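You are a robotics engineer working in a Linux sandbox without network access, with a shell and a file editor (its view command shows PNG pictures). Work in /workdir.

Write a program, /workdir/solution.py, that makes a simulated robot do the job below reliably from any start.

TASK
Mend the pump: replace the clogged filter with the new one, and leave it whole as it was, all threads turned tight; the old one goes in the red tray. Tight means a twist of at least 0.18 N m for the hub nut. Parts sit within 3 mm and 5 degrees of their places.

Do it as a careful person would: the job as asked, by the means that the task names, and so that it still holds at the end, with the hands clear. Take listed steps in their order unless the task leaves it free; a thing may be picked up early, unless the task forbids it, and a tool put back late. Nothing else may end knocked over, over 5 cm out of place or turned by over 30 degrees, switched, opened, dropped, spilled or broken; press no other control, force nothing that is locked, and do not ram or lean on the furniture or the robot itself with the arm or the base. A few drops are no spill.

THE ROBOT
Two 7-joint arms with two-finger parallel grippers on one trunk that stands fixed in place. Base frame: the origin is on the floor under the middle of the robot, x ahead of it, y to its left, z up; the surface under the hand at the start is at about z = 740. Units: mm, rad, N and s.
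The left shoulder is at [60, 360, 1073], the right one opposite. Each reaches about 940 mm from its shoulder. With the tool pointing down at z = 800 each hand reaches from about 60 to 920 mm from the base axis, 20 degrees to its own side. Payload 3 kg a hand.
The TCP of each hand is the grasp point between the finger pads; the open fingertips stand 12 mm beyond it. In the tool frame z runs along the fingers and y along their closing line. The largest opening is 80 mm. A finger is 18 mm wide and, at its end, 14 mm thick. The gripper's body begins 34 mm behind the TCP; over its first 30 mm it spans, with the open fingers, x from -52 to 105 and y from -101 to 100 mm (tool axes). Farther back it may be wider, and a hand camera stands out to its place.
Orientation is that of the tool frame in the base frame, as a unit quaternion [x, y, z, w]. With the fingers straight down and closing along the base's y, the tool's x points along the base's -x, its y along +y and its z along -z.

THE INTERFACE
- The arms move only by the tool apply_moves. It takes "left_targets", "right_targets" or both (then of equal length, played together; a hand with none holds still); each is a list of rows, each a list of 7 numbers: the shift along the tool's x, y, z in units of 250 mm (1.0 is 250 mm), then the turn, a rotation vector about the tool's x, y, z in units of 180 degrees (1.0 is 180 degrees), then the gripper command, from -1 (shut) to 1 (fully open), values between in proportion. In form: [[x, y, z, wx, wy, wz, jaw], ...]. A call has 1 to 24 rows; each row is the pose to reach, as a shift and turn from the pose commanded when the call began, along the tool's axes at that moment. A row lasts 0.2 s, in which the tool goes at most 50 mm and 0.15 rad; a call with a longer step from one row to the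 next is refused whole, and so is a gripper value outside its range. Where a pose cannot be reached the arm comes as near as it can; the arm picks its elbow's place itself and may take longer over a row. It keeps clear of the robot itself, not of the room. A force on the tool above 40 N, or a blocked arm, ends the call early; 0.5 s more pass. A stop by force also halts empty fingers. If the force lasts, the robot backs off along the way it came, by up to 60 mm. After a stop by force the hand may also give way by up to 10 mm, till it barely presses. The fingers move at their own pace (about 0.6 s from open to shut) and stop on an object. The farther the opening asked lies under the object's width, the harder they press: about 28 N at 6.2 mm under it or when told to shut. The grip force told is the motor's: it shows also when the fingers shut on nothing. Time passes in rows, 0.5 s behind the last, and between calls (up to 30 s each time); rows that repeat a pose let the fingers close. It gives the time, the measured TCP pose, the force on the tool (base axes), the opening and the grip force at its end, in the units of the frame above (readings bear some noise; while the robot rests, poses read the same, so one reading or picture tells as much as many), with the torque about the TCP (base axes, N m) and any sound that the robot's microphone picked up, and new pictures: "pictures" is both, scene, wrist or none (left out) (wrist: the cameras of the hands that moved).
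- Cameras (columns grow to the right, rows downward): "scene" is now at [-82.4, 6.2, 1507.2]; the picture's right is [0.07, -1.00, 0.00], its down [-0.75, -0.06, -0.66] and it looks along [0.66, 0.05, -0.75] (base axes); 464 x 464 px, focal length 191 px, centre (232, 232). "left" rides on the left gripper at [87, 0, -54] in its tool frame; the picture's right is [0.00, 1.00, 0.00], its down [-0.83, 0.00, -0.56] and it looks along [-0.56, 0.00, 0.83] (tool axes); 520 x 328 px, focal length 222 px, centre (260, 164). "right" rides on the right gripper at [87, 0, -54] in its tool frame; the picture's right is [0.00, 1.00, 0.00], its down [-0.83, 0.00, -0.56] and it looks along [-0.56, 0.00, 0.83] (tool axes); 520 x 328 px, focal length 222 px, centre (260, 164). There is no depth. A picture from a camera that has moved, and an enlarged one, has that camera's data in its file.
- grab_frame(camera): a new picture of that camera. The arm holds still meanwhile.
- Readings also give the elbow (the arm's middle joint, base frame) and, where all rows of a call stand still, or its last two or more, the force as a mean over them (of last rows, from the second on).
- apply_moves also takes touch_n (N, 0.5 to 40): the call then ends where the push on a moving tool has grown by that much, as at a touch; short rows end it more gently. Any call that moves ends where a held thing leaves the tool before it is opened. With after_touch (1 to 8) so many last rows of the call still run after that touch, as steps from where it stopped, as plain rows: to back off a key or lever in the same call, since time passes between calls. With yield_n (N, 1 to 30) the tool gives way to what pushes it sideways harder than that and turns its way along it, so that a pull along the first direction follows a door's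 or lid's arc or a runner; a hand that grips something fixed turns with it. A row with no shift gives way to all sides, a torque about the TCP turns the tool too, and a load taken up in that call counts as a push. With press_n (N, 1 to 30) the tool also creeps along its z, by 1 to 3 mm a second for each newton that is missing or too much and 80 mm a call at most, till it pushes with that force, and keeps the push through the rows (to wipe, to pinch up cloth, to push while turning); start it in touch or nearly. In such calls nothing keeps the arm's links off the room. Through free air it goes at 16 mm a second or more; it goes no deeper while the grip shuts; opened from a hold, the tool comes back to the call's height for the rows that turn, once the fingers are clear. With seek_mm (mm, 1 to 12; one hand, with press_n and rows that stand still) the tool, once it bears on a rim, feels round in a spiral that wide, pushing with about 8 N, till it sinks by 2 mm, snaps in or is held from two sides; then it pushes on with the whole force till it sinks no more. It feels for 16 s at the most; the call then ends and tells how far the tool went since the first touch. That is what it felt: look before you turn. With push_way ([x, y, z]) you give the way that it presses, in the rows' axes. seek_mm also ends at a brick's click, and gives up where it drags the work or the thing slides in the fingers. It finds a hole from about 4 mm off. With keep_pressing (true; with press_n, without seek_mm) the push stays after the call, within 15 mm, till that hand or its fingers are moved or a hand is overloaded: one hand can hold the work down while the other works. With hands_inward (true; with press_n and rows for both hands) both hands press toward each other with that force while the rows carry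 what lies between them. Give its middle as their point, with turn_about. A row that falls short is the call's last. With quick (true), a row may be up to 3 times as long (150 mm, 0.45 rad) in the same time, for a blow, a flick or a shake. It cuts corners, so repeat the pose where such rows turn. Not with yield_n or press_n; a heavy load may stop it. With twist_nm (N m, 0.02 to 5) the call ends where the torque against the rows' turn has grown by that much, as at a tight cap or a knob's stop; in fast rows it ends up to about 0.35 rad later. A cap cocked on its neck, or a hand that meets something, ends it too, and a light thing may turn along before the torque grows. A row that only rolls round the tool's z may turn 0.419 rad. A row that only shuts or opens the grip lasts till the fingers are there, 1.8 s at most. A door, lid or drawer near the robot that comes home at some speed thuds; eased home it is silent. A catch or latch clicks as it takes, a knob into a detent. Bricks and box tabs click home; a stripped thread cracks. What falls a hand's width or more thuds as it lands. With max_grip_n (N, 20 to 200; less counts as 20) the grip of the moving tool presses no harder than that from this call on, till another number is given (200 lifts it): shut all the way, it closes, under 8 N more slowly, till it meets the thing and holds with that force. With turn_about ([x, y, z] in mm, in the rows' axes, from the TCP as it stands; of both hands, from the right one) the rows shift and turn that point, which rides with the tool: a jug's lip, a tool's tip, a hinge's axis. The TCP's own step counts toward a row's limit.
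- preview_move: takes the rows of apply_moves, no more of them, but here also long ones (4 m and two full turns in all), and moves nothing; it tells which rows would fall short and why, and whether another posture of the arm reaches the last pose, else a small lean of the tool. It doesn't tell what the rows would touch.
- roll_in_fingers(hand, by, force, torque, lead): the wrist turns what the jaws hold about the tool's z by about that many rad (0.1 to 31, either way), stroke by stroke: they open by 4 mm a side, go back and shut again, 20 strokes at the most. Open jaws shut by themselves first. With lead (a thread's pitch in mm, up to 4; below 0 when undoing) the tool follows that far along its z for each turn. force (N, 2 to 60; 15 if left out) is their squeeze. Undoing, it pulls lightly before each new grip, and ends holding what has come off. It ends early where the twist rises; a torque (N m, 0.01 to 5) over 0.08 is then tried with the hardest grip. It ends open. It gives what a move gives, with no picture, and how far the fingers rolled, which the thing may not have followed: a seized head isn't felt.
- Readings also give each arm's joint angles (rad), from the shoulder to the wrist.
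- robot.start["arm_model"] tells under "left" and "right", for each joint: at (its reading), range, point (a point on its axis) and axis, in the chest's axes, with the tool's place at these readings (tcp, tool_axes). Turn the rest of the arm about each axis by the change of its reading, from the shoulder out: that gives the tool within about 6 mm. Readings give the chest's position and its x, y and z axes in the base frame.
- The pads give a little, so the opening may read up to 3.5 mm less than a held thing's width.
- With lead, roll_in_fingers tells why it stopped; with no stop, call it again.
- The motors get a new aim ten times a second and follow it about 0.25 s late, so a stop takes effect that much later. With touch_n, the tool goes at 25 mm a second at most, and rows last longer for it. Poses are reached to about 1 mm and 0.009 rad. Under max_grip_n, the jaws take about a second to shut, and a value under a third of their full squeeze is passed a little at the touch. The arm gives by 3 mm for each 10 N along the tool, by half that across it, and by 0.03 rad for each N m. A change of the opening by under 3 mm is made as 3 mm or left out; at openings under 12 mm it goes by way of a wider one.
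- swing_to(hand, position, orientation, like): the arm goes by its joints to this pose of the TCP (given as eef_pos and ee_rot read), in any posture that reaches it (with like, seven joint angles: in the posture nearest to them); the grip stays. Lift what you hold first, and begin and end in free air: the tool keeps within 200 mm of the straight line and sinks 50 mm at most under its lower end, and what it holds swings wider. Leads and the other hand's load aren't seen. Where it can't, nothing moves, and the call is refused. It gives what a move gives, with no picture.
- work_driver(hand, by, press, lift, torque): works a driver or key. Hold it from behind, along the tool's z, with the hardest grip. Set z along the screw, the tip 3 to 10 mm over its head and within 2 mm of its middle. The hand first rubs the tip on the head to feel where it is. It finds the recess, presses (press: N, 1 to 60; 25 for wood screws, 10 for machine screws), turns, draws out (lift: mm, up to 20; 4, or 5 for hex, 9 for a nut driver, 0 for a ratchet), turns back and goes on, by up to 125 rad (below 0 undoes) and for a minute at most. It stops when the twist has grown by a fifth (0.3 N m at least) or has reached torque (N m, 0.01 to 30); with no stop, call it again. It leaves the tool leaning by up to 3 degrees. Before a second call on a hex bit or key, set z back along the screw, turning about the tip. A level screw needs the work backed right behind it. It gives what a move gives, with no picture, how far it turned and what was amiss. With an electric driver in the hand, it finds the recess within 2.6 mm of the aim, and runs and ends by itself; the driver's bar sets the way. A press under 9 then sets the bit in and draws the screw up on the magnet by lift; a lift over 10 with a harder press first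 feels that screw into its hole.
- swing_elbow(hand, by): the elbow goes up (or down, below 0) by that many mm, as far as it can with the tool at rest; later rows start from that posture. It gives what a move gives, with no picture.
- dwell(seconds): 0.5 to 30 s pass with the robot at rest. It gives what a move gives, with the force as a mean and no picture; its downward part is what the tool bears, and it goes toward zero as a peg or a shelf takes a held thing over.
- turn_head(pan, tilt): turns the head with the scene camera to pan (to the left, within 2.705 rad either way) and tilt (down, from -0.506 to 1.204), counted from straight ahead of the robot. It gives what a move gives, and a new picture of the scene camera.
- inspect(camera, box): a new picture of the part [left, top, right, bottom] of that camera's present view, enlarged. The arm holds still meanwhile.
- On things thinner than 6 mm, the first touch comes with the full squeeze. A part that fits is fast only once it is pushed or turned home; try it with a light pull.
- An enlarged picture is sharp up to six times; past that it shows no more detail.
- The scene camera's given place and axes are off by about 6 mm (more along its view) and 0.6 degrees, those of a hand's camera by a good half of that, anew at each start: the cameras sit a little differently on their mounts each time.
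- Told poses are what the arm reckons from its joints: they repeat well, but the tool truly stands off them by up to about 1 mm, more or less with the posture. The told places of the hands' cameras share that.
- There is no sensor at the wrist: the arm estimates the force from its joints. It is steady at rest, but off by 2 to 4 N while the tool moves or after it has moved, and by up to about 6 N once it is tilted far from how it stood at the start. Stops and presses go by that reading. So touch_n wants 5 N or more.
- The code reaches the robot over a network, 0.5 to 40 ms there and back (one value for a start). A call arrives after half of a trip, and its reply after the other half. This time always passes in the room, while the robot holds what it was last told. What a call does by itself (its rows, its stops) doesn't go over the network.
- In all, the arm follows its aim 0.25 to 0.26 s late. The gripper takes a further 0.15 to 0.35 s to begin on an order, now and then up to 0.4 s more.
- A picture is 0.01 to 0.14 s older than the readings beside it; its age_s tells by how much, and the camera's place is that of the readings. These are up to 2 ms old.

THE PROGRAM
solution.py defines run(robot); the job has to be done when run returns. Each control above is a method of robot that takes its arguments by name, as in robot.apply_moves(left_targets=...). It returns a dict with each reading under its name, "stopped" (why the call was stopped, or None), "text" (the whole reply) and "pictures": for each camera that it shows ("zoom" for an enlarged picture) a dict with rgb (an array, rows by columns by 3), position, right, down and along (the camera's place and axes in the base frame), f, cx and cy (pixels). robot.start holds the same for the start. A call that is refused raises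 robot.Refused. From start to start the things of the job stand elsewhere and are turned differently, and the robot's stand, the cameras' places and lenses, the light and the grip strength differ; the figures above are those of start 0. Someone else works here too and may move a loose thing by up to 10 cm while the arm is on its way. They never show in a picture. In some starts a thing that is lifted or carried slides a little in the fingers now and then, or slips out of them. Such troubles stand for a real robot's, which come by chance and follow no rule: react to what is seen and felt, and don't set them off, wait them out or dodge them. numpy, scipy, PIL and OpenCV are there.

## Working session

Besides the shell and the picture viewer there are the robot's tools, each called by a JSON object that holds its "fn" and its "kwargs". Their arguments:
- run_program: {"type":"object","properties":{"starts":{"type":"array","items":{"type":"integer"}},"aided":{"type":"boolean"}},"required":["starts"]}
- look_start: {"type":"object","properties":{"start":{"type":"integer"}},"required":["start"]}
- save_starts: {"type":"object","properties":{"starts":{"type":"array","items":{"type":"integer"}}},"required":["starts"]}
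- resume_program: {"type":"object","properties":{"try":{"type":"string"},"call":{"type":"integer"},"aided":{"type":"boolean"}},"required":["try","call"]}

Start 0 reads:
time_s: 0.0
left_eef_pos: [630.7, 300.0, 1100.6]
left_ee_rot: [0.0, 1.0, 0.0, 0.001]
left_contact_force: [-0.1, -0.1, -0.3]
left_wrist_torque: [0.01, 0.0, 0.0]
left_finger_gap: 80.2
left_grip_force: 0.0
left_joint angles: [0.101, 0.056, 0.003, 1.922, -0.002, 1.162, 0.105]
left_elbow: [159.8, 349.9, 1384.0]
right_eef_pos: [576.5, -245.9, 1085.7]
right_ee_rot: [0.0, 1.0, 0.0, -0.001]
right_contact_force: [-0.2, 0.0, 0.1]
right_wrist_torque: [-0.01, 0.01, 0.0]
right_finger_gap: 80.2
right_grip_force: 0.1
right_joint angles: [0.127, -0.066, 0.089, 2.108, 0.007, 1.101, 0.211]
right_elbow: [120.0, -345.1, 1394.0]
chest position: [-0.0, -0.1, 1073.2]
chest axes: [[1.0, -0.0002, 0.0], [0.0002, 1.0, 0.0], [0.0, 0.0, 1.0]]
head pan, tilt: [0.075, 0.853]
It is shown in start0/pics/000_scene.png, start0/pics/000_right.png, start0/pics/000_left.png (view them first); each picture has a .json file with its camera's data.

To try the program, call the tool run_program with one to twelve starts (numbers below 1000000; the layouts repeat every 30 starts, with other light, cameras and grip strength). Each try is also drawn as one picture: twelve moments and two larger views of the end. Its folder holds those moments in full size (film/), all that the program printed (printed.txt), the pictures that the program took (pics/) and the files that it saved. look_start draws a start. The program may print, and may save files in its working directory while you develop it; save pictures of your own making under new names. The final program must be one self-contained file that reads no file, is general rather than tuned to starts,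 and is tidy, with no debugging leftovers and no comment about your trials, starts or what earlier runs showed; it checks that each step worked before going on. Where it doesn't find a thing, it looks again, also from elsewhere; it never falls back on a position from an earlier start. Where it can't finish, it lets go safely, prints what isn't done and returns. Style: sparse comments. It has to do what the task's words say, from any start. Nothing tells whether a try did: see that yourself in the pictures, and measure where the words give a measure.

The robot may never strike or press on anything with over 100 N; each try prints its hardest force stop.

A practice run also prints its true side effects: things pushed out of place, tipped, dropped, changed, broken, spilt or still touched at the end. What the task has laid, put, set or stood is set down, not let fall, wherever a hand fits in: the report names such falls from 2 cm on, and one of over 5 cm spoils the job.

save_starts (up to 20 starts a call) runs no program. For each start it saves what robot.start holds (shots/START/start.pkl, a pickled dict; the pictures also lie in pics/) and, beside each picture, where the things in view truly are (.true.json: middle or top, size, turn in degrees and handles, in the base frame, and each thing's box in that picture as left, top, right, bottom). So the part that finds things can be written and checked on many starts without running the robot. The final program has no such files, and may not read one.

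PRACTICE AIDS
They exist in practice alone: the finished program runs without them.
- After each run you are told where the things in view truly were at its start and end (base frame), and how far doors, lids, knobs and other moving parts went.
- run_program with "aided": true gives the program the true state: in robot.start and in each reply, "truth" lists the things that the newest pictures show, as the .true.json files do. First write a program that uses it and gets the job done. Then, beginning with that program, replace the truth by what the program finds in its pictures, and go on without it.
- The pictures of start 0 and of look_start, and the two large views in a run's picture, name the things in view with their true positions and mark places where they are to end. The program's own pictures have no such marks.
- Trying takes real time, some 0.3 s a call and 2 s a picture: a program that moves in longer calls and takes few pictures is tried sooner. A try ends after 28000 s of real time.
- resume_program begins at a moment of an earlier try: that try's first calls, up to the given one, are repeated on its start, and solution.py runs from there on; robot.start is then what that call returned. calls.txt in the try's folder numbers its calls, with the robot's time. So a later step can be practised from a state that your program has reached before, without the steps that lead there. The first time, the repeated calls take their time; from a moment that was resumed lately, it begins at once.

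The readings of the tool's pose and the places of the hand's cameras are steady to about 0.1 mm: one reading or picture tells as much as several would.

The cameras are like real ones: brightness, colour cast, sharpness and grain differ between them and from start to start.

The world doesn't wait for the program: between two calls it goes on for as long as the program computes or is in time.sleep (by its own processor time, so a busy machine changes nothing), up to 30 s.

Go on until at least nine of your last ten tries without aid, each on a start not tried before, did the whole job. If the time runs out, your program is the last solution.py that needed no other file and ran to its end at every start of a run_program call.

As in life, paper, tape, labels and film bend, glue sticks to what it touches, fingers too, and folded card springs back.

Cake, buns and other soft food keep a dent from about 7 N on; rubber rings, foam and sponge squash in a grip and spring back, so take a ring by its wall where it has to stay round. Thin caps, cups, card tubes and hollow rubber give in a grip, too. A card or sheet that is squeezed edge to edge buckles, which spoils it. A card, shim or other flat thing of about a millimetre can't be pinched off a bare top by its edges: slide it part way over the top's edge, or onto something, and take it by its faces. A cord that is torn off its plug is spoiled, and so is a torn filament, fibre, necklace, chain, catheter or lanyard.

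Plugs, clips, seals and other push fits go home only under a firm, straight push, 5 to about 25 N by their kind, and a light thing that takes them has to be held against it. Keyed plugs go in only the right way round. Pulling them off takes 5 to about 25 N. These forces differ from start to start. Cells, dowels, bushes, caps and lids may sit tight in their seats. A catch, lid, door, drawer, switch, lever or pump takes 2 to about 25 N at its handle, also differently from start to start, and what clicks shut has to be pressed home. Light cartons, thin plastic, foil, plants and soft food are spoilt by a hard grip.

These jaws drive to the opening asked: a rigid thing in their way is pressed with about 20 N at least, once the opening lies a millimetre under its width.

```bash
cd /workdir; ls -laR . | head -50; cat start0/pics/*.json; nproc; free -g
```

```text
.:
total 16
drwxr-xr-x  4 agent agent 4096 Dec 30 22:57 .
drwxr-xr-x 22 root  root  4096 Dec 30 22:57 ..
drwxr-xr-x  2 agent agent 4096 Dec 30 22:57 pics
drwxr-xr-x  3 agent agent 4096 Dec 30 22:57 start0

./pics:
total 8
drwxr-xr-x 2 agent agent 4096 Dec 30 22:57 .
drwxr-xr-x 4 agent agent 4096 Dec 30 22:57 ..

./start0:
total 12
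drwxr-xr-x 3 agent agent 4096 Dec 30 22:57 .
drwxr-xr-x 4 agent agent 4096 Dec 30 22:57 ..
drwxr-xr-x 2 agent agent 4096 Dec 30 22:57 pics

./start0/pics:
total 916
drwxr-xr-x 2 agent agent   4096 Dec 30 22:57 .
drwxr-xr-x 3 agent agent   4096 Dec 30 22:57 ..
-rw-r--r-- 1 agent agent    193 Jan  1  1970 000_left.json
-rw-r--r-- 1 agent agent 253635 Jan  1  1970 000_left.png
-rw-r--r-- 1 agent agent    191 Jan  1  1970 000_right.json
-rw-r--r-- 1 agent agent 294201 Jan  1  1970 000_right.png
-rw-r--r-- 1 agent agent    194 Jan  1  1970 000_scene.json
-rw-r--r-- 1 agent agent 365050 Jan  1  1970 000_scene.png
{"position": [544.7, 299.9, 1152.9], "right": [-0.0009, 1.0, 0.0011], "down": [0.8266, 0.0002, 0.5627], "along": [0.5627, 0.0014, -0.8266], "f": 222.3, "cx": 260.0, "cy": 164.0, "age_s": 0.049}{"position": [489.9, -245.6, 1140.2], "right": [-0.0015, 1.0, 0.0], "down": [0.8281, 0.0012, 0.5605], "along": [0.5605, 0.0009, -0.8281], "f": 222.3, "cx": 260.0, "cy": 164.0, "age_s": 0.036}{"position": [-82.4, 6.2, 1507.2], "right": [0.0749, -0.9972, 0.0], "down": [-0.7515, -0.0564, -0.6573], "along": [0.6555, 0.0492, -0.7536], "f": 190.9, "cx": 232.0, "cy": 232.0, "age_s": 0.032}2
               total        used        free      shared  buff/cache   available
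Mem:               3           0           3           0           0           3
Swap:              0           0           0
```

View /workdir/start0/pics/000_scene.png

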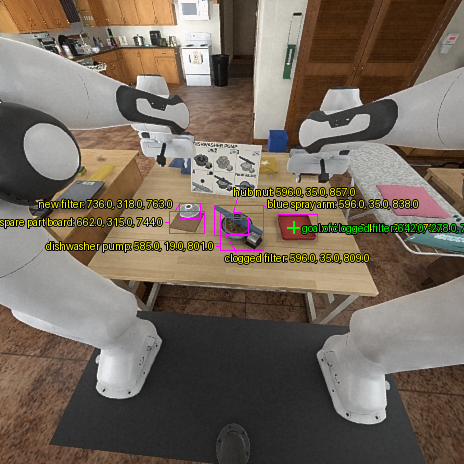

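View /workdir/start0/pics/000_right.png

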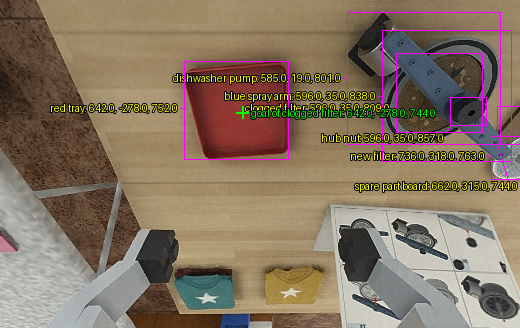

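View /workdir/start0/pics/000_left.png

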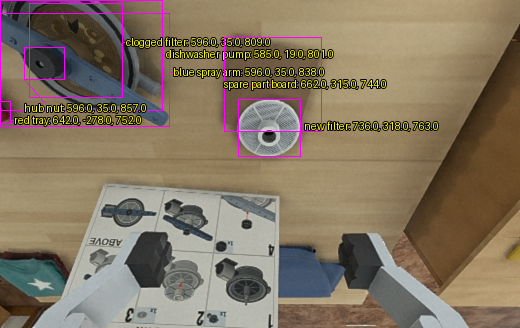

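{"fn": "save_starts", "kwargs": {"starts": [0,1,2,3,4,5,6,7,8,9,10,11,12,13,14,15,16,17,18,19]}}

```text
shots/0: start.pkl, pics/000_scene.true.json, pics/000_right.true.json, pics/000_left.true.json
shots/1: start.pkl, pics/000_scene.true.json, pics/000_right.true.json, pics/000_left.true.json
shots/2: start.pkl, pics/000_scene.true.json, pics/000_right.true.json, pics/000_left.true.json
shots/3: start.pkl, pics/000_scene.true.json, pics/000_right.true.json, pics/000_left.true.json
shots/4: start.pkl, pics/000_scene.true.json, pics/000_right.true.json, pics/000_left.true.json
shots/5: start.pkl, pics/000_scene.true.json, pics/000_right.true.json, pics/000_left.true.json
shots/6: start.pkl, pics/000_scene.true.json, pics/000_right.true.json, pics/000_left.true.json
shots/7: start.pkl, pics/000_scene.true.json, pics/000_right.true.json, pics/000_left.true.json
shots/8: start.pkl, pics/000_scene.true.json, pics/000_right.true.json, pics/000_left.true.json
shots/9: start.pkl, pics/000_scene.true.json, pics/000_right.true.json, pics/000_left.true.json
shots/10: start.pkl, pics/000_scene.true.json, pics/000_right.true.json, pics/000_left.true.json
shots/11: start.pkl, pics/000_scene.true.json, pics/000_right.true.json, pics/000_left.true.json
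shots/12: start.pkl, pics/000_scene.true.json, pics/000_right.true.json, pics/000_left.true.json
shots/13: start.pkl, pics/000_scene.true.json, pics/000_right.true.json, pics/000_left.true.json
shots/14: start.pkl, pics/000_scene.true.json, pics/000_right.true.json, pics/000_left.true.json
shots/15: start.pkl, pics/000_scene.true.json, pics/000_right.true.json, pics/000_left.true.json
shots/16: start.pkl, pics/000_scene.true.json, pics/000_right.true.json, pics/000_left.true.json
shots/17: start.pkl, pics/000_scene.true.json, pics/000_right.true.json, pics/000_left.true.json
shots/18: start.pkl, pics/000_scene.true.json, pics/000_right.true.json, pics/000_left.true.json
shots/19: start.pkl, pics/000_scene.true.json, pics/000_right.true.json, pics/000_left.true.json
```

{"fn": "look_start", "kwargs": {"start": 1}}

```text
time_s: 0.0
left_eef_pos: [590.8, 183.9, 1097.8]
left_ee_rot: [-0.001, 1.0, -0.001, 0.001]
left_contact_force: [0.0, 0.0, 0.0]
left_wrist_torque: [0.0, 0.0, 0.0]
left_finger_gap: 79.9
left_grip_force: 0.1
left_joint angles: [0.225, 0.014, 0.096, 1.981, -0.002, 1.145, 0.323]
left_elbow: [143.2, 332.9, 1388.0]
right_eef_pos: [544.2, -362.5, 1044.7]
right_ee_rot: [0.0, 1.0, -0.001, 0.0]
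right_contact_force: [0.0, 0.0, 0.0]
right_wrist_torque: [0.0, 0.0, 0.0]
right_finger_gap: 79.9
right_grip_force: 0.0
right_joint angles: [-0.007, -0.159, 0.002, 2.323, 0.0, 0.977, -0.005]
right_elbow: [92.1, -360.1, 1398.0]
chest position: [0.2, -0.1, 1073.0]
chest axes: [[1.0, 0.0, 0.0], [0.0, 1.0, 0.0], [0.0, 0.0, 1.0]]
head pan, tilt: [-0.106, 0.838]
pictures: runs/002_start1/pics/000_scene.png, runs/002_start1/pics/000_right.png, runs/002_start1/pics/000_left.png
```

```bash
cd /workdir; ls -R shots/0; cat shots/0/pics/000_scene.true.json; echo; python3 -c "
import pickle
d=pickle.load(open('shots/0/start.pkl','rb'))
for k,v in d.items():
    if k=='pictures':
        for c,p in v.items(): print(c,{a:(b.shape if hasattr(b,'shape') else b) for a,b in p.items()})
    else: print(k,v)
"; python3 --version; pip list 2>/dev/null
```

```text
shots/0:
pics
start.pkl

shots/0/pics:
000_left.json
000_left.png
000_left.true.json
000_right.json
000_right.png
000_right.true.json
000_scene.json
000_scene.png
000_scene.true.json
{"time_s": 0.0, "things": [{"name": "dishwasher pump", "centre": [585.0, 19.0, 801.0], "size": [254.0, 164.0, 122.0], "yaw": -125.0, "tilt": 0, "foot_top_z": [740.0, 862.0], "box": [220, 213, 263, 250]}, {"name": "new filter", "centre": [736.0, 318.0, 763.0], "size": [123.0, 123.0, 31.0], "yaw": 151.0, "tilt": 0, "foot_top_z": [748.0, 779.0], "box": [179, 203, 200, 218]}, {"name": "blue spray arm", "centre": [596.0, 35.0, 838.0], "size": [300.0, 42.0, 19.0], "yaw": -125.0, "tilt": 0, "foot_top_z": [828.0, 847.0], "box": [214, 205, 263, 235]}, {"name": "hub nut", "centre": [596.0, 35.0, 857.0], "size": [33.0, 33.0, 19.0], "yaw": -125.0, "tilt": 0, "foot_top_z": [847.0, 866.0], "box": [233, 212, 241, 219]}, {"name": "clogged filter", "centre": [596.0, 35.0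, 809.0], "size": [123.0, 123.0, 31.0], "yaw": -125.0, "tilt": 0, "foot_top_z": [794.0, 825.0], "box": [225, 217, 248, 234]}, {"name": "dwp scrap", "top": [642.0, -278.0, 744.0], "size": [164.0, 164.0], "yaw": -85.0}, {"name": "red tray", "centre": [642.0, -278.0, 752.0], "size": [170.0, 170.0, 25.0], "yaw": -85.0, "tilt": 0, "foot_top_z": [740.0, 765.0], "box": [277, 214, 317, 241]}, {"name": "spare part board", "centre": [662.0, 315.0, 744.0], "size": [150.0, 150.0, 8.0], "yaw": -99.0, "tilt": 0, "foot_top_z": [740.0, 748.0], "box": [169, 211, 204, 233]}]}
stopped None
text time_s: 0.0
left_eef_pos: [630.7, 300.0, 1100.6]
left_ee_rot: [0.0, 1.0, 0.0, 0.001]
left_contact_force: [-0.1, -0.1, -0.3]
left_wrist_torque: [0.01, 0.0, 0.0]
left_finger_gap: 80.2
left_grip_force: 0.0
left_joint angles: [0.101, 0.056, 0.003, 1.922, -0.002, 1.162, 0.105]
left_elbow: [159.8, 349.9, 1384.0]
right_eef_pos: [576.5, -245.9, 1085.7]
right_ee_rot: [0.0, 1.0, 0.0, -0.001]
right_contact_force: [-0.2, 0.0, 0.1]
right_wrist_torque: [-0.01, 0.01, 0.0]
right_finger_gap: 80.2
right_grip_force: 0.1
right_joint angles: [0.127, -0.066, 0.089, 2.108, 0.007, 1.101, 0.211]
right_elbow: [120.0, -345.1, 1394.0]
chest position: [-0.0, -0.1, 1073.2]
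chest axes: [[1.0, -0.0002, 0.0], [0.0002, 1.0, 0.0], [0.0, 0.0, 1.0]]
head pan, tilt: [0.075, 0.853]
time_s 0.0
left_eef_pos [630.7, 300.0, 1100.6]
left_ee_rot [0.0, 1.0, 0.0, 0.001]
left_contact_force [-0.1, -0.1, -0.3]
left_wrist_torque [0.01, 0.0, 0.0]
left_finger_gap 80.2
left_grip_force 0.0
left_joint angles [0.101, 0.056, 0.003, 1.922, -0.002, 1.162, 0.105]
left_elbow [159.8, 349.9, 1384.0]
right_eef_pos [576.5, -245.9, 1085.7]
right_ee_rot [0.0, 1.0, 0.0, -0.001]
right_contact_force [-0.2, 0.0, 0.1]
right_wrist_torque [-0.01, 0.01, 0.0]
right_finger_gap 80.2
right_grip_force 0.1
right_joint angles [0.127, -0.066, 0.089, 2.108, 0.007, 1.101, 0.211]
right_elbow [120.0, -345.1, 1394.0]
chest position [-0.0, -0.1, 1073.2]
chest axes [[1.0, -0.0002, 0.0], [0.0002, 1.0, 0.0], [0.0, 0.0, 1.0]]
head pan, tilt [0.075, 0.853]
scene {'position': (3,), 'right': (3,), 'down': (3,), 'along': (3,), 'f': 190.9, 'cx': 232.0, 'cy': 232.0, 'age_s': 0.032, 'rgb': (464, 464, 3)}
right {'position': (3,), 'right': (3,), 'down': (3,), 'along': (3,), 'f': 222.3, 'cx': 260.0, 'cy': 164.0, 'age_s': 0.036, 'rgb': (328, 520, 3)}
left {'position': (3,), 'right': (3,), 'down': (3,), 'along': (3,), 'f': 222.3, 'cx': 260.0, 'cy': 164.0, 'age_s': 0.049, 'rgb': (328, 520, 3)}
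arm_model {'left': {'at': [0.10053, 0.05655, 0.00419, 1.92143, -0.00105, 1.16239, 0.10542], 'range': [[-2.86234, 2.86234], [-1.72788, 1.72788], [-2.86234, 2.86234], [0.10472, 3.03687], [-2.86234, 2.86234], [-0.57596, 3.12414], [-3.64774, 2.07694]], 'point': [[60.0, 360.0, 0.0], [60.0, 360.0, 0.0], [77.8, 358.2, 315.5], [159.7, 349.6, 310.8], [542.8, 309.3, 234.5], [542.8, 309.3, 234.5], [630.5, 300.1, 127.6]], 'axis': [[0.0, 0.0, -1.0], [0.1004, 0.9949, 0.0], [-0.0562, 0.0057, -0.9984], [0.1046, 0.9945, -0.0002], [-0.9132, 0.0962, 0.3961], [0.105, 0.9945, 0.0007], [-0.0012, -0.0006, 1.0]], 'slides': [False, False, False, False, False, False, False], 'tcp': [630.6, 300.1, 27.6], 'tool_axes': [[-1.0, -0.0002, -0.0012], [-0.0002, 1.0, 0.0006], [0.0012, 0.0006, -1.0]]}, 'right': {'at': [0.12723, -0.06615, 0.08866, 2.10836, 0.00628, 1.1006, 0.21188], 'range': [[-2.86234, 2.86234], [-1.72788, 1.72788], [-2.86234, 2.86234], [0.10472, 3.03687], [-2.86234, 2.86234], [-0.57596, 3.12414], [-3.64774, 2.07694]], 'point': [[60.0, -360.0, 0.0], [60.0, -360.0, 0.0], [39.3, -362.6, 315.3], [119.7, -345.0, 320.7], [490.6, -264.4, 219.8], [490.6, -264.4, 219.8], [576.5, -245.8, 112.6]], 'axis': [[0.0, 0.0, 1.0], [-0.1269, 0.9919, 0.0], [-0.0655, -0.0084, 0.9978], [-0.214, 0.9768, -0.0058], [0.8708, 0.188, -0.4543], [-0.2111, 0.9775, -0.0002], [-0.0013, -0.0005, -1.0]], 'slides': [False, False, False, False, False, False, False], 'tcp': [576.3, -245.9, 12.6], 'tool_axes': [[-1.0, -0.0009, 0.0013], [-0.0009, 1.0, -0.0005], [-0.0013, -0.0005, -1.0]]}}
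Python 3.13.15
```

View /workdir/runs/002_start1/pics/000_scene.png

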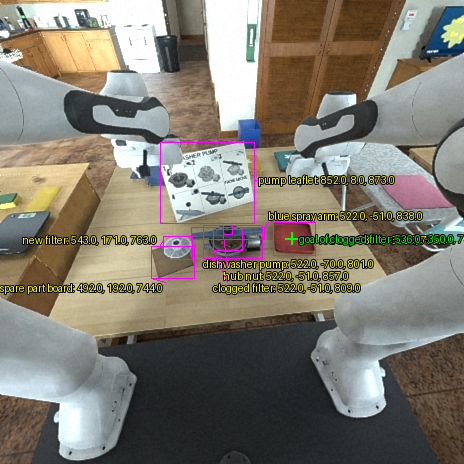

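{"fn": "save_starts", "kwargs": {"starts": [20,21,22,23,24,25,26,27,28,29]}}

```text
shots/20: start.pkl, pics/000_scene.true.json, pics/000_right.true.json, pics/000_left.true.json
shots/21: start.pkl, pics/000_scene.true.json, pics/000_right.true.json, pics/000_left.true.json
shots/22: start.pkl, pics/000_scene.true.json, pics/000_right.true.json, pics/000_left.true.json
shots/23: start.pkl, pics/000_scene.true.json, pics/000_right.true.json, pics/000_left.true.json
shots/24: start.pkl, pics/000_scene.true.json, pics/000_right.true.json, pics/000_left.true.json
shots/25: start.pkl, pics/000_scene.true.json, pics/000_right.true.json, pics/000_left.true.json
shots/26: start.pkl, pics/000_scene.true.json, pics/000_right.true.json, pics/000_left.true.json
shots/27: start.pkl, pics/000_scene.true.json, pics/000_right.true.json, pics/000_left.true.json
shots/28: start.pkl, pics/000_scene.true.json, pics/000_right.true.json, pics/000_left.true.json
shots/29: start.pkl, pics/000_scene.true.json, pics/000_right.true.json, pics/000_left.true.json
```

```bash
cd /workdir; cat > tab.py <<'E'
import json,glob,pickle
for s in range(30):
    th={}
    for c in ['scene','left','right']:
        try:
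            for t in json.load(open(f'shots/{s}/pics/000_{c}.true.json'))['things']: th[t['name']]=t
        except FileNotFoundError: pass
    d=pickle.load(open(f'shots/{s}/start.pkl','rb'))
    print('==',s,d['left_eef_pos'],d['right_eef_pos'],d['head pan, tilt'], d['chest position'])
    for n,t in sorted(th.items()):
        if n=='dwp scrap': continue
        print('   ',n,t.get('centre',t.get('top')),t['size'],t['yaw'],t.get('tilt'),t.get('foot_top_z'))
E
python3 tab.py
```

```text
== 0 [630.7, 300.0, 1100.6] [576.5, -245.9, 1085.7] [0.075, 0.853] [-0.0, -0.1, 1073.2]
    blue spray arm [596.0, 35.0, 838.0] [300.0, 42.0, 19.0] -125.0 0 [828.0, 847.0]
    clogged filter [596.0, 35.0, 809.0] [123.0, 123.0, 31.0] -125.0 0 [794.0, 825.0]
    dishwasher pump [585.0, 19.0, 801.0] [254.0, 164.0, 122.0] -125.0 0 [740.0, 862.0]
    hub nut [596.0, 35.0, 857.0] [33.0, 33.0, 19.0] -125.0 0 [847.0, 866.0]
    new filter [736.0, 318.0, 763.0] [123.0, 123.0, 31.0] 151.0 0 [748.0, 779.0]
    red tray [642.0, -278.0, 752.0] [170.0, 170.0, 25.0] -85.0 0 [740.0, 765.0]
    spare part board [662.0, 315.0, 744.0] [150.0, 150.0, 8.0] -99.0 0 [740.0, 748.0]
== 1 [590.8, 183.9, 1097.8] [544.2, -362.5, 1044.7] [-0.106, 0.838] [0.2, -0.1, 1073.0]
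    blue spray arm [522.0, -51.0, 838.0] [300.0, 42.0, 19.0] -90.0 0 [828.0, 847.0]
    clogged filter [522.0, -51.0, 809.0] [123.0, 123.0, 31.0] -90.0 0 [794.0, 825.0]
    dishwasher pump [522.0, -70.0, 801.0] [254.0, 164.0, 122.0] -90.0 0 [740.0, 862.0]
    hub nut [522.0, -51.0, 857.0] [33.0, 33.0, 19.0] -90.0 0 [847.0, 866.0]
    new filter [543.0, 171.0, 763.0] [123.0, 123.0, 31.0] -85.0 0 [748.0, 779.0]
    pump leaflet [852.0, 8.0, 873.0] [420.0, 193.0, 265.0] -73.0 0 [740.0, 1005.0]
    red tray [536.0, -350.0, 752.0] [170.0, 170.0, 25.0] -101.0 0 [740.0, 765.0]
    spare part board [492.0, 192.0, 744.0] [150.0, 150.0, 8.0] -72.0 0 [740.0, 748.0]
== 2 [490.1, 188.2, 1064.3] [501.7, -258.2, 1031.4] [0.033, 0.962] [0.0, 0.1, 1073.1]
    blue spray arm [476.0, 22.0, 838.0] [300.0, 42.0, 19.0] -46.0 0 [828.0, 847.0]
    clogged filter [476.0, 22.0, 809.0] [123.0, 123.0, 31.0] -46.0 0 [794.0, 825.0]
    dishwasher pump [490.0, 8.0, 801.0] [254.0, 164.0, 122.0] -46.0 0 [740.0, 862.0]
    hub nut [476.0, 22.0, 857.0] [33.0, 33.0, 19.0] -46.0 0 [847.0, 866.0]
    new filter [625.0, 332.0, 763.0] [123.0, 123.0, 31.0] 61.0 0 [748.0, 779.0]
    red tray [609.0, -337.0, 752.0] [170.0, 170.0, 25.0] -110.0 0 [740.0, 765.0]
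    spare part board [557.0, 307.0, 744.0] [150.0, 150.0, 8.0] -77.0 0 [740.0, 748.0]
== 3 [553.2, 204.2, 1067.3] [607.8, -210.6, 1092.4] [0.003, 0.813] [-0.0, 0.1, 1072.8]
    blue spray arm [582.0, 19.0, 838.0] [300.0, 42.0, 19.0] -63.0 0 [828.0, 847.0]
    clogged filter [582.0, 19.0, 809.0] [123.0, 123.0, 31.0] -63.0 0 [794.0, 825.0]
    dishwasher pump [590.0, 2.0, 801.0] [254.0, 164.0, 122.0] -63.0 0 [740.0, 862.0]
    hub nut [582.0, 19.0, 857.0] [33.0, 33.0, 19.0] -63.0 0 [847.0, 866.0]
    new filter [660.0, 274.0, 763.0] [123.0, 123.0, 31.0] 97.0 0 [748.0, 779.0]
    red tray [590.0, -305.0, 752.0] [170.0, 170.0, 25.0] -85.0 0 [740.0, 765.0]
    spare part board [616.0, 297.0, 744.0] [150.0, 150.0, 8.0] -88.0 0 [740.0, 748.0]
== 4 [479.1, 236.1, 1093.7] [633.9, -155.6, 1127.2] [0.054, 0.785] [-0.0, 0.1, 1073.0]
    blue spray arm [623.0, 80.0, 838.0] [300.0, 42.0, 19.0] -74.0 0 [828.0, 847.0]
    clogged filter [623.0, 80.0, 809.0] [123.0, 123.0, 31.0] -74.0 0 [794.0, 825.0]
    dishwasher pump [629.0, 62.0, 801.0] [254.0, 164.0, 122.0] -74.0 0 [740.0, 862.0]
    hub nut [623.0, 80.0, 857.0] [33.0, 33.0, 19.0] -74.0 0 [847.0, 866.0]
    new filter [700.0, 411.0, 763.0] [123.0, 123.0, 31.0] 6.0 0 [748.0, 779.0]
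    red tray [556.0, -210.0, 752.0] [170.0, 170.0, 25.0] -79.0 0 [740.0, 765.0]
    spare part board [630.0, 408.0, 744.0] [150.0, 150.0, 8.0] -108.0 0 [740.0, 748.0]
== 5 [561.8, 99.8, 1038.6] [472.0, -371.4, 1116.6] [-0.127, 0.85] [-0.1, -0.1, 1072.8]
    blue spray arm [526.0, -96.0, 838.0] [300.0, 42.0, 19.0] -68.0 0 [828.0, 847.0]
    clogged filter [526.0, -96.0, 809.0] [123.0, 123.0, 31.0] -68.0 0 [794.0, 825.0]
    dishwasher pump [533.0, -114.0, 801.0] [254.0, 164.0, 122.0] -68.0 0 [740.0, 862.0]
    hub nut [526.0, -96.0, 857.0] [33.0, 33.0, 19.0] -68.0 0 [847.0, 866.0]
    new filter [568.0, 248.0, 763.0] [123.0, 123.0, 31.0] 116.0 0 [748.0, 779.0]
    pump leaflet [839.0, -22.0, 873.0] [420.0, 193.0, 265.0] -97.0 0 [740.0, 1005.0]
    red tray [614.0, -388.0, 752.0] [170.0, 170.0, 25.0] -96.0 0 [740.0, 765.0]
    spare part board [607.0, 257.0, 744.0] [150.0, 150.0, 8.0] -73.0 0 [740.0, 748.0]
== 6 [487.0, 203.7, 1102.7] [593.8, -305.3, 1126.5] [-0.058, 0.641] [0.0, 0.2, 1073.1]
    blue spray arm [669.0, -17.0, 838.0] [300.0, 42.0, 19.0] -42.0 0 [828.0, 847.0]
    clogged filter [669.0, -17.0, 809.0] [123.0, 123.0, 31.0] -42.0 0 [794.0, 825.0]
    dishwasher pump [683.0, -30.0, 801.0] [254.0, 164.0, 122.0] -42.0 0 [740.0, 862.0]
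    hub nut [669.0, -17.0, 857.0] [33.0, 33.0, 19.0] -42.0 0 [847.0, 866.0]
    new filter [773.0, 361.0, 763.0] [123.0, 123.0, 31.0] -72.0 7 [738.0, 787.0]
    red tray [734.0, -306.0, 752.0] [170.0, 170.0, 25.0] -114.0 0 [740.0, 765.0]
    spare part board [689.0, 352.0, 744.0] [150.0, 150.0, 8.0] -90.0 0 [740.0, 748.0]
== 7 [525.2, 187.3, 1060.2] [645.6, -267.3, 1117.3] [-0.089, 0.836] [0.1, -0.1, 1073.0]
    blue spray arm [574.0, 23.0, 838.0] [300.0, 42.0, 19.0] -93.0 0 [828.0, 847.0]
    clogged filter [574.0, 23.0, 809.0] [123.0, 123.0, 31.0] -93.0 0 [794.0, 825.0]
    dishwasher pump [573.0, 4.0, 801.0] [254.0, 164.0, 122.0] -93.0 0 [740.0, 862.0]
    hub nut [574.0, 23.0, 857.0] [33.0, 33.0, 19.0] -93.0 0 [847.0, 866.0]
    new filter [699.0, 250.0, 762.0] [123.0, 123.0, 31.0] 82.0 7 [739.0, 786.0]
    red tray [569.0, -267.0, 752.0] [170.0, 170.0, 25.0] -107.0 0 [740.0, 765.0]
    spare part board [637.0, 330.0, 744.0] [150.0, 150.0, 8.0] -110.0 0 [740.0, 748.0]
== 8 [559.2, 261.9, 1078.8] [538.8, -179.0, 1125.0] [-0.01, 0.766] [-0.0, -0.1, 1073.0]
    blue spray arm [637.0, 10.0, 838.0] [300.0, 42.0, 19.0] -85.0 0 [828.0, 847.0]
    clogged filter [637.0, 10.0, 809.0] [123.0, 123.0, 31.0] -85.0 0 [794.0, 825.0]
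    dishwasher pump [639.0, -9.0, 801.0] [254.0, 164.0, 122.0] -85.0 0 [740.0, 862.0]
    hub nut [637.0, 10.0, 857.0] [33.0, 33.0, 19.0] -85.0 0 [847.0, 866.0]
    new filter [749.0, 326.0, 763.0] [123.0, 123.0, 31.0] 36.0 7 [737.0, 788.0]
    red tray [652.0, -271.0, 752.0] [170.0, 170.0, 25.0] -113.0 0 [740.0, 765.0]
    spare part board [720.0, 245.0, 744.0] [150.0, 150.0, 8.0] -94.0 0 [740.0, 748.0]
== 9 [629.6, 241.4, 1088.3] [631.4, -214.9, 1040.4] [-0.047, 0.808] [-0.0, -0.1, 1073.0]
    blue spray arm [582.0, 20.0, 838.0] [300.0, 42.0, 19.0] -130.0 0 [828.0, 847.0]
    clogged filter [582.0, 20.0, 809.0] [123.0, 123.0, 31.0] -130.0 0 [794.0, 825.0]
    dishwasher pump [570.0, 6.0, 801.0] [254.0, 164.0, 122.0] -130.0 0 [740.0, 862.0]
    hub nut [582.0, 20.0, 857.0] [33.0, 33.0, 19.0] -130.0 0 [847.0, 866.0]
    new filter [640.0, 294.0, 762.0] [123.0, 123.0, 31.0] -108.0 6 [738.0, 786.0]
    pump leaflet [888.0, 20.0, 873.0] [420.0, 193.0, 265.0] -97.0 0 [740.0, 1005.0]
    red tray [606.0, -383.0, 752.0] [170.0, 170.0, 25.0] -111.0 0 [740.0, 765.0]
    spare part board [552.0, 269.0, 744.0] [150.0, 150.0, 8.0] -83.0 0 [740.0, 748.0]
== 10 [602.0, 183.4, 1126.6] [487.4, -231.0, 1127.4] [-0.023, 0.894] [-0.0, -0.2, 1073.0]
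    blue spray arm [477.0, -37.0, 838.0] [300.0, 42.0, 19.0] -52.0 0 [828.0, 847.0]
    clogged filter [477.0, -37.0, 809.0] [123.0, 123.0, 31.0] -52.0 0 [794.0, 825.0]
    dishwasher pump [489.0, -52.0, 801.0] [254.0, 164.0, 122.0] -52.0 0 [740.0, 862.0]
    hub nut [477.0, -37.0, 857.0] [33.0, 33.0, 19.0] -52.0 0 [847.0, 866.0]
    new filter [574.0, 318.0, 763.0] [123.0, 123.0, 31.0] 89.0 7 [739.0, 787.0]
    pump leaflet [838.0, -1.0, 873.0] [420.0, 193.0, 265.0] -98.0 0 [740.0, 1005.0]
    red tray [513.0, -358.0, 752.0] [170.0, 170.0, 25.0] -92.0 0 [740.0, 765.0]
    spare part board [606.0, 236.0, 744.0] [150.0, 150.0, 8.0] -96.0 0 [740.0, 748.0]
== 11 [600.9, 191.1, 1099.6] [589.0, -351.3, 1097.7] [-0.206, 0.771] [-0.1, 0.1, 1073.1]
    blue spray arm [624.0, -34.0, 838.0] [300.0, 42.0, 19.0] -69.0 0 [828.0, 847.0]
    clogged filter [624.0, -34.0, 809.0] [123.0, 123.0, 31.0] -69.0 0 [794.0, 825.0]
    dishwasher pump [631.0, -52.0, 801.0] [254.0, 164.0, 122.0] -69.0 0 [740.0, 862.0]
    hub nut [624.0, -34.0, 857.0] [33.0, 33.0, 19.0] -69.0 0 [847.0, 866.0]
    new filter [635.0, 204.0, 763.0] [123.0, 123.0, 31.0] 110.0 0 [748.0, 779.0]
    pump leaflet [909.0, 10.0, 873.0] [420.0, 193.0, 265.0] -82.0 0 [740.0, 1005.0]
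    red tray [564.0, -369.0, 752.0] [170.0, 170.0, 25.0] -54.0 0 [740.0, 765.0]
    spare part board [639.0, 241.0, 744.0] [150.0, 150.0, 8.0] -58.0 0 [740.0, 748.0]
== 12 [530.9, 245.2, 1074.3] [521.8, -212.4, 1092.6] [-0.016, 0.92] [0.2, -0.0, 1073.1]
    blue spray arm [538.0, 13.0, 838.0] [300.0, 42.0, 19.0] -138.0 0 [828.0, 847.0]
    clogged filter [538.0, 13.0, 809.0] [123.0, 123.0, 31.0] -138.0 0 [794.0, 825.0]
    dishwasher pump [524.0, 0.0, 801.0] [254.0, 164.0, 122.0] -138.0 0 [740.0, 862.0]
    hub nut [538.0, 13.0, 857.0] [33.0, 33.0, 19.0] -138.0 0 [847.0, 866.0]
    new filter [549.0, 332.0, 763.0] [123.0, 123.0, 31.0] -151.0 0 [748.0, 779.0]
    pump leaflet [852.0, 113.0, 873.0] [420.0, 193.0, 265.0] -86.0 0 [740.0, 1005.0]
    red tray [615.0, -306.0, 752.0] [170.0, 170.0, 25.0] -62.0 0 [740.0, 765.0]
    spare part board [546.0, 298.0, 744.0] [150.0, 150.0, 8.0] -107.0 0 [740.0, 748.0]
== 13 [566.7, 264.0, 1066.7] [553.4, -200.7, 1109.0] [0.138, 0.806] [-0.0, -0.1, 1073.1]
    blue spray arm [569.0, 76.0, 838.0] [300.0, 42.0, 19.0] -126.0 0 [828.0, 847.0]
    clogged filter [569.0, 76.0, 809.0] [123.0, 123.0, 31.0] -126.0 0 [794.0, 825.0]
    dishwasher pump [558.0, 60.0, 801.0] [254.0, 164.0, 122.0] -126.0 0 [740.0, 862.0]
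    hub nut [569.0, 76.0, 857.0] [33.0, 33.0, 19.0] -126.0 0 [847.0, 866.0]
    new filter [515.0, 400.0, 763.0] [123.0, 123.0, 31.0] 120.0 0 [748.0, 779.0]
    pump leaflet [845.0, 150.0, 873.0] [420.0, 193.0, 265.0] -84.0 0 [740.0, 1005.0]
    red tray [570.0, -273.0, 752.0] [170.0, 170.0, 25.0] -95.0 0 [740.0, 765.0]
    spare part board [562.0, 404.0, 744.0] [150.0, 150.0, 8.0] -73.0 0 [740.0, 748.0]
== 14 [605.0, 257.5, 1074.5] [622.0, -217.2, 1119.8] [0.024, 1.005] [0.0, 0.1, 1073.0]
    blue spray arm [593.0, 15.0, 838.0] [300.0, 42.0, 19.0] -147.0 0 [828.0, 847.0]
    clogged filter [593.0, 15.0, 809.0] [123.0, 123.0, 31.0] -147.0 0 [794.0, 825.0]
    dishwasher pump [577.0, 4.0, 801.0] [254.0, 164.0, 122.0] -147.0 0 [740.0, 862.0]
    hub nut [593.0, 15.0, 857.0] [33.0, 33.0, 19.0] -147.0 0 [847.0, 866.0]
    new filter [628.0, 348.0, 763.0] [123.0, 123.0, 31.0] -35.0 7 [737.0, 788.0]
    pump leaflet [870.0, -17.0, 873.0] [420.0, 193.0, 265.0] -90.0 0 [740.0, 1005.0]
    red tray [527.0, -267.0, 752.0] [170.0, 170.0, 25.0] -109.0 0 [740.0, 765.0]
    spare part board [548.0, 286.0, 744.0] [150.0, 150.0, 8.0] -93.0 0 [740.0, 748.0]
== 15 [549.8, 256.3, 1116.5] [555.6, -338.9, 1092.1] [0.005, 0.719] [0.0, 0.1, 1073.1]
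    blue spray arm [487.0, -27.0, 838.0] [300.0, 42.0, 19.0] -72.0 0 [828.0, 847.0]
    clogged filter [487.0, -27.0, 809.0] [123.0, 123.0, 31.0] -72.0 0 [794.0, 825.0]
    dishwasher pump [493.0, -46.0, 801.0] [254.0, 164.0, 122.0] -72.0 0 [740.0, 862.0]
    hub nut [487.0, -27.0, 857.0] [33.0, 33.0, 19.0] -72.0 0 [847.0, 866.0]
    new filter [547.0, 333.0, 763.0] [123.0, 123.0, 31.0] -64.0 0 [748.0, 779.0]
    red tray [495.0, -355.0, 752.0] [170.0, 170.0, 25.0] -91.0 0 [740.0, 765.0]
    spare part board [570.0, 268.0, 744.0] [150.0, 150.0, 8.0] -107.0 0 [740.0, 748.0]
== 16 [556.6, 216.3, 1091.8] [539.0, -286.0, 1113.4] [0.021, 0.871] [0.2, 0.0, 1073.2]
    blue spray arm [599.0, 3.0, 838.0] [300.0, 42.0, 19.0] -121.0 0 [828.0, 847.0]
    clogged filter [599.0, 3.0, 809.0] [123.0, 123.0, 31.0] -121.0 0 [794.0, 825.0]
    dishwasher pump [589.0, -13.0, 801.0] [254.0, 164.0, 122.0] -121.0 0 [740.0, 862.0]
    hub nut [599.0, 3.0, 857.0] [33.0, 33.0, 19.0] -121.0 0 [847.0, 866.0]
    new filter [631.0, 235.0, 763.0] [123.0, 123.0, 31.0] -173.0 8 [738.0, 789.0]
    pump leaflet [862.0, 138.0, 873.0] [420.0, 193.0, 265.0] -90.0 0 [740.0, 1005.0]
    red tray [580.0, -334.0, 752.0] [170.0, 170.0, 25.0] -56.0 0 [740.0, 765.0]
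    spare part board [588.0, 322.0, 744.0] [150.0, 150.0, 8.0] -102.0 0 [740.0, 748.0]
== 17 [509.7, 260.7, 1074.6] [577.8, -201.6, 1066.4] [0.077, 0.967] [0.1, 0.1, 1073.0]
    blue spray arm [644.0, 41.0, 838.0] [300.0, 42.0, 19.0] -116.0 0 [828.0, 847.0]
    clogged filter [644.0, 41.0, 809.0] [123.0, 123.0, 31.0] -116.0 0 [794.0, 825.0]
    dishwasher pump [635.0, 24.0, 801.0] [254.0, 164.0, 122.0] -116.0 0 [740.0, 862.0]
    hub nut [644.0, 41.0, 857.0] [33.0, 33.0, 19.0] -116.0 0 [847.0, 866.0]
    new filter [619.0, 309.0, 763.0] [123.0, 123.0, 31.0] 20.0 0 [748.0, 779.0]
    red tray [542.0, -307.0, 752.0] [170.0, 170.0, 25.0] -52.0 0 [740.0, 765.0]
    spare part board [561.0, 296.0, 744.0] [150.0, 150.0, 8.0] -96.0 0 [740.0, 748.0]
== 18 [621.6, 225.9, 1127.9] [483.7, -175.9, 1090.8] [-0.03, 0.7] [-0.0, -0.0, 1072.9]
    blue spray arm [609.0, -22.0, 838.0] [300.0, 42.0, 19.0] -94.0 0 [828.0, 847.0]
    clogged filter [609.0, -22.0, 809.0] [123.0, 123.0, 31.0] -94.0 0 [794.0, 825.0]
    dishwasher pump [608.0, -41.0, 801.0] [254.0, 164.0, 122.0] -94.0 0 [740.0, 862.0]
    hub nut [609.0, -22.0, 857.0] [33.0, 33.0, 19.0] -94.0 0 [847.0, 866.0]
    new filter [536.0, 330.0, 763.0] [123.0, 123.0, 31.0] 117.0 0 [748.0, 779.0]
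    pump leaflet [870.0, 42.0, 873.0] [420.0, 193.0, 265.0] -103.0 0 [740.0, 1005.0]
    red tray [638.0, -331.0, 752.0] [170.0, 170.0, 25.0] -88.0 0 [740.0, 765.0]
    spare part board [604.0, 324.0, 744.0] [150.0, 150.0, 8.0] -60.0 0 [740.0, 748.0]
== 19 [606.7, 304.5, 1086.6] [565.8, -198.6, 1066.1] [0.024, 0.688] [0.0, 0.1, 1073.0]
    blue spray arm [688.0, 16.0, 838.0] [300.0, 42.0, 19.0] -112.0 0 [828.0, 847.0]
    clogged filter [688.0, 16.0, 809.0] [123.0, 123.0, 31.0] -112.0 0 [794.0, 825.0]
    dishwasher pump [681.0, -1.0, 801.0] [254.0, 164.0, 122.0] -112.0 0 [740.0, 862.0]
    hub nut [688.0, 16.0, 857.0] [33.0, 33.0, 19.0] -112.0 0 [847.0, 866.0]
    new filter [576.0, 255.0, 760.0] [123.0, 123.0, 31.0] 10.0 4 [740.0, 781.0]
    red tray [671.0, -347.0, 752.0] [170.0, 170.0, 25.0] -103.0 0 [740.0, 765.0]
    spare part board [691.0, 275.0, 744.0] [150.0, 150.0, 8.0] -80.0 0 [740.0, 748.0]
== 20 [575.6, 96.8, 1124.1] [523.3, -341.9, 1090.8] [-0.164, 1.016] [-0.0, -0.1, 1073.0]
    blue spray arm [525.0, -76.0, 838.0] [300.0, 42.0, 19.0] -118.0 0 [828.0, 847.0]
    clogged filter [525.0, -76.0, 809.0] [123.0, 123.0, 31.0] -118.0 0 [794.0, 825.0]
    dishwasher pump [515.0, -93.0, 801.0] [254.0, 164.0, 122.0] -118.0 0 [740.0, 862.0]
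    hub nut [525.0, -76.0, 857.0] [33.0, 33.0, 19.0] -118.0 0 [847.0, 866.0]
    new filter [687.0, 180.0, 763.0] [123.0, 123.0, 31.0] 140.0 0 [748.0, 779.0]
    red tray [632.0, -351.0, 752.0] [170.0, 170.0, 25.0] -87.0 0 [740.0, 765.0]
    spare part board [623.0, 203.0, 744.0] [150.0, 150.0, 8.0] -112.0 0 [740.0, 748.0]
== 21 [537.8, 204.7, 1083.9] [615.9, -295.0, 1116.9] [-0.047, 0.829] [-0.0, -0.0, 1073.0]
    blue spray arm [635.0, -63.0, 838.0] [300.0, 42.0, 19.0] -77.0 0 [828.0, 847.0]
    clogged filter [635.0, -63.0, 809.0] [123.0, 123.0, 31.0] -77.0 0 [794.0, 825.0]
    dishwasher pump [639.0, -81.0, 801.0] [254.0, 164.0, 122.0] -77.0 0 [740.0, 862.0]
    hub nut [635.0, -63.0, 857.0] [33.0, 33.0, 19.0] -77.0 0 [847.0, 866.0]
    new filter [628.0, 212.0, 763.0] [123.0, 123.0, 31.0] 154.0 0 [748.0, 779.0]
    red tray [541.0, -353.0, 752.0] [170.0, 170.0, 25.0] -95.0 0 [740.0, 765.0]
    spare part board [636.0, 171.0, 744.0] [150.0, 150.0, 8.0] -101.0 0 [740.0, 748.0]
== 22 [578.2, 303.2, 1072.0] [524.1, -175.8, 1046.8] [0.131, 0.846] [0.1, -0.1, 1073.1]
    blue spray arm [567.0, 93.0, 838.0] [300.0, 42.0, 19.0] -56.0 0 [828.0, 847.0]
    clogged filter [567.0, 93.0, 809.0] [123.0, 123.0, 31.0] -56.0 0 [794.0, 825.0]
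    dishwasher pump [577.0, 78.0, 801.0] [254.0, 164.0, 122.0] -56.0 0 [740.0, 862.0]
    hub nut [567.0, 93.0, 857.0] [33.0, 33.0, 19.0] -56.0 0 [847.0, 866.0]
    new filter [495.0, 426.0, 763.0] [123.0, 123.0, 31.0] -3.0 0 [748.0, 779.0]
    pump leaflet [879.0, 126.0, 873.0] [420.0, 193.0, 265.0] -100.0 0 [740.0, 1005.0]
    red tray [491.0, -251.0, 752.0] [170.0, 170.0, 25.0] -94.0 0 [740.0, 765.0]
    spare part board [565.0, 397.0, 744.0] [150.0, 150.0, 8.0] -97.0 0 [740.0, 748.0]
== 23 [481.3, 218.3, 1076.9] [585.1, -318.6, 1127.7] [-0.079, 0.922] [0.1, 0.1, 1073.0]
    blue spray arm [707.0, -26.0, 838.0] [300.0, 42.0, 19.0] -122.0 0 [828.0, 847.0]
    clogged filter [707.0, -26.0, 809.0] [123.0, 123.0, 31.0] -122.0 0 [794.0, 825.0]
    dishwasher pump [697.0, -42.0, 801.0] [254.0, 164.0, 122.0] -122.0 0 [740.0, 862.0]
    hub nut [707.0, -26.0, 857.0] [33.0, 33.0, 19.0] -122.0 0 [847.0, 866.0]
    new filter [632.0, 254.0, 763.0] [123.0, 123.0, 31.0] 20.0 0 [748.0, 779.0]
    red tray [697.0, -376.0, 752.0] [170.0, 170.0, 25.0] -80.0 0 [740.0, 765.0]
    spare part board [603.0, 251.0, 744.0] [150.0, 150.0, 8.0] -98.0 0 [740.0, 748.0]
== 24 [558.5, 372.6, 1038.9] [625.6, -176.2, 1035.4] [0.042, 0.672] [0.1, -0.1, 1073.1]
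    blue spray arm [576.0, 64.0, 838.0] [300.0, 42.0, 19.0] -125.0 0 [828.0, 847.0]
    clogged filter [576.0, 64.0, 809.0] [123.0, 123.0, 31.0] -125.0 0 [794.0, 825.0]
    dishwasher pump [565.0, 48.0, 801.0] [254.0, 164.0, 122.0] -125.0 0 [740.0, 862.0]
    hub nut [576.0, 64.0, 857.0] [33.0, 33.0, 19.0] -125.0 0 [847.0, 866.0]
    new filter [522.0, 375.0, 763.0] [123.0, 123.0, 31.0] 109.0 0 [748.0, 779.0]
    pump leaflet [838.0, 150.0, 873.0] [420.0, 193.0, 265.0] -96.0 0 [740.0, 1005.0]
    red tray [524.0, -239.0, 752.0] [170.0, 170.0, 25.0] -120.0 0 [740.0, 765.0]
    spare part board [574.0, 313.0, 744.0] [150.0, 150.0, 8.0] -98.0 0 [740.0, 748.0]
== 25 [582.3, 209.9, 1098.1] [504.8, -278.0, 1091.1] [-0.023, 0.869] [0.1, 0.0, 1073.0]
    blue spray arm [596.0, -24.0, 838.0] [300.0, 42.0, 19.0] -46.0 0 [828.0, 847.0]
    clogged filter [596.0, -24.0, 809.0] [123.0, 123.0, 31.0] -46.0 0 [794.0, 825.0]
    dishwasher pump [610.0, -38.0, 801.0] [254.0, 164.0, 122.0] -46.0 0 [740.0, 862.0]
    hub nut [596.0, -24.0, 857.0] [33.0, 33.0, 19.0] -46.0 0 [847.0, 866.0]
    new filter [725.0, 243.0, 763.0] [123.0, 123.0, 31.0] 75.0 0 [748.0, 779.0]
    red tray [686.0, -375.0, 752.0] [170.0, 170.0, 25.0] -108.0 0 [740.0, 765.0]
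    spare part board [657.0, 246.0, 744.0] [150.0, 150.0, 8.0] -84.0 0 [740.0, 748.0]
== 26 [623.9, 289.9, 1066.7] [544.2, -156.7, 1115.9] [-0.03, 0.829] [-0.1, 0.0, 1073.2]
    blue spray arm [567.0, 53.0, 838.0] [300.0, 42.0, 19.0] -71.0 0 [828.0, 847.0]
    clogged filter [567.0, 53.0, 809.0] [123.0, 123.0, 31.0] -71.0 0 [794.0, 825.0]
    dishwasher pump [574.0, 35.0, 801.0] [254.0, 164.0, 122.0] -71.0 0 [740.0, 862.0]
    hub nut [567.0, 53.0, 857.0] [33.0, 33.0, 19.0] -71.0 0 [847.0, 866.0]
    new filter [592.0, 380.0, 763.0] [123.0, 123.0, 31.0] -2.0 0 [748.0, 779.0]
    pump leaflet [921.0, 104.0, 873.0] [420.0, 193.0, 265.0] -82.0 0 [740.0, 1005.0]
    red tray [665.0, -271.0, 752.0] [170.0, 170.0, 25.0] -119.0 0 [740.0, 765.0]
    spare part board [542.0, 331.0, 744.0] [150.0, 150.0, 8.0] -92.0 0 [740.0, 748.0]
== 27 [651.9, 178.0, 1118.7] [551.4, -409.1, 1018.5] [-0.269, 0.808] [-0.0, 0.1, 1073.1]
    blue spray arm [568.0, -115.0, 838.0] [300.0, 42.0, 19.0] -98.0 0 [828.0, 847.0]
    clogged filter [568.0, -115.0, 809.0] [123.0, 123.0, 31.0] -98.0 0 [794.0, 825.0]
    dishwasher pump [566.0, -134.0, 801.0] [254.0, 164.0, 122.0] -98.0 0 [740.0, 862.0]
    hub nut [568.0, -115.0, 857.0] [33.0, 33.0, 19.0] -98.0 0 [847.0, 866.0]
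    new filter [624.0, 123.0, 763.0] [123.0, 123.0, 31.0] 160.0 0 [748.0, 779.0]
    red tray [655.0, -484.0, 752.0] [170.0, 170.0, 25.0] -62.0 0 [740.0, 765.0]
    spare part board [613.0, 170.0, 744.0] [150.0, 150.0, 8.0] -88.0 0 [740.0, 748.0]
== 28 [561.5, 340.6, 1070.1] [540.3, -149.4, 1101.7] [0.061, 0.707] [-0.1, 0.2, 1073.0]
    blue spray arm [636.0, 47.0, 838.0] [300.0, 42.0, 19.0] -104.0 0 [828.0, 847.0]
    clogged filter [636.0, 47.0, 809.0] [123.0, 123.0, 31.0] -104.0 0 [794.0, 825.0]
    dishwasher pump [631.0, 28.0, 801.0] [254.0, 164.0, 122.0] -104.0 0 [740.0, 862.0]
    hub nut [636.0, 47.0, 857.0] [33.0, 33.0, 19.0] -104.0 0 [847.0, 866.0]
    new filter [575.0, 349.0, 763.0] [123.0, 123.0, 31.0] -72.0 7 [738.0, 787.0]
    red tray [661.0, -265.0, 752.0] [170.0, 170.0, 25.0] -109.0 0 [740.0, 765.0]
    spare part board [566.0, 266.0, 744.0] [150.0, 150.0, 8.0] -91.0 0 [740.0, 748.0]
== 29 [407.8, 49.4, 1066.2] [490.9, -384.9, 1115.5] [-0.208, 0.935] [-0.1, 0.0, 1073.1]
    blue spray arm [521.0, -101.0, 838.0] [300.0, 42.0, 19.0] -64.0 0 [828.0, 847.0]
    clogged filter [521.0, -101.0, 809.0] [123.0, 123.0, 31.0] -64.0 0 [794.0, 825.0]
    dishwasher pump [530.0, -118.0, 801.0] [254.0, 164.0, 122.0] -64.0 0 [740.0, 862.0]
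    hub nut [521.0, -101.0, 857.0] [33.0, 33.0, 19.0] -64.0 0 [847.0, 866.0]
    new filter [595.0, 198.0, 763.0] [123.0, 123.0, 31.0] -128.0 0 [748.0, 779.0]
    red tray [641.0, -423.0, 752.0] [170.0, 170.0, 25.0] -71.0 0 [740.0, 765.0]
    spare part board [590.0, 132.0, 744.0] [150.0, 150.0, 8.0] -91.0 0 [740.0, 748.0]
```

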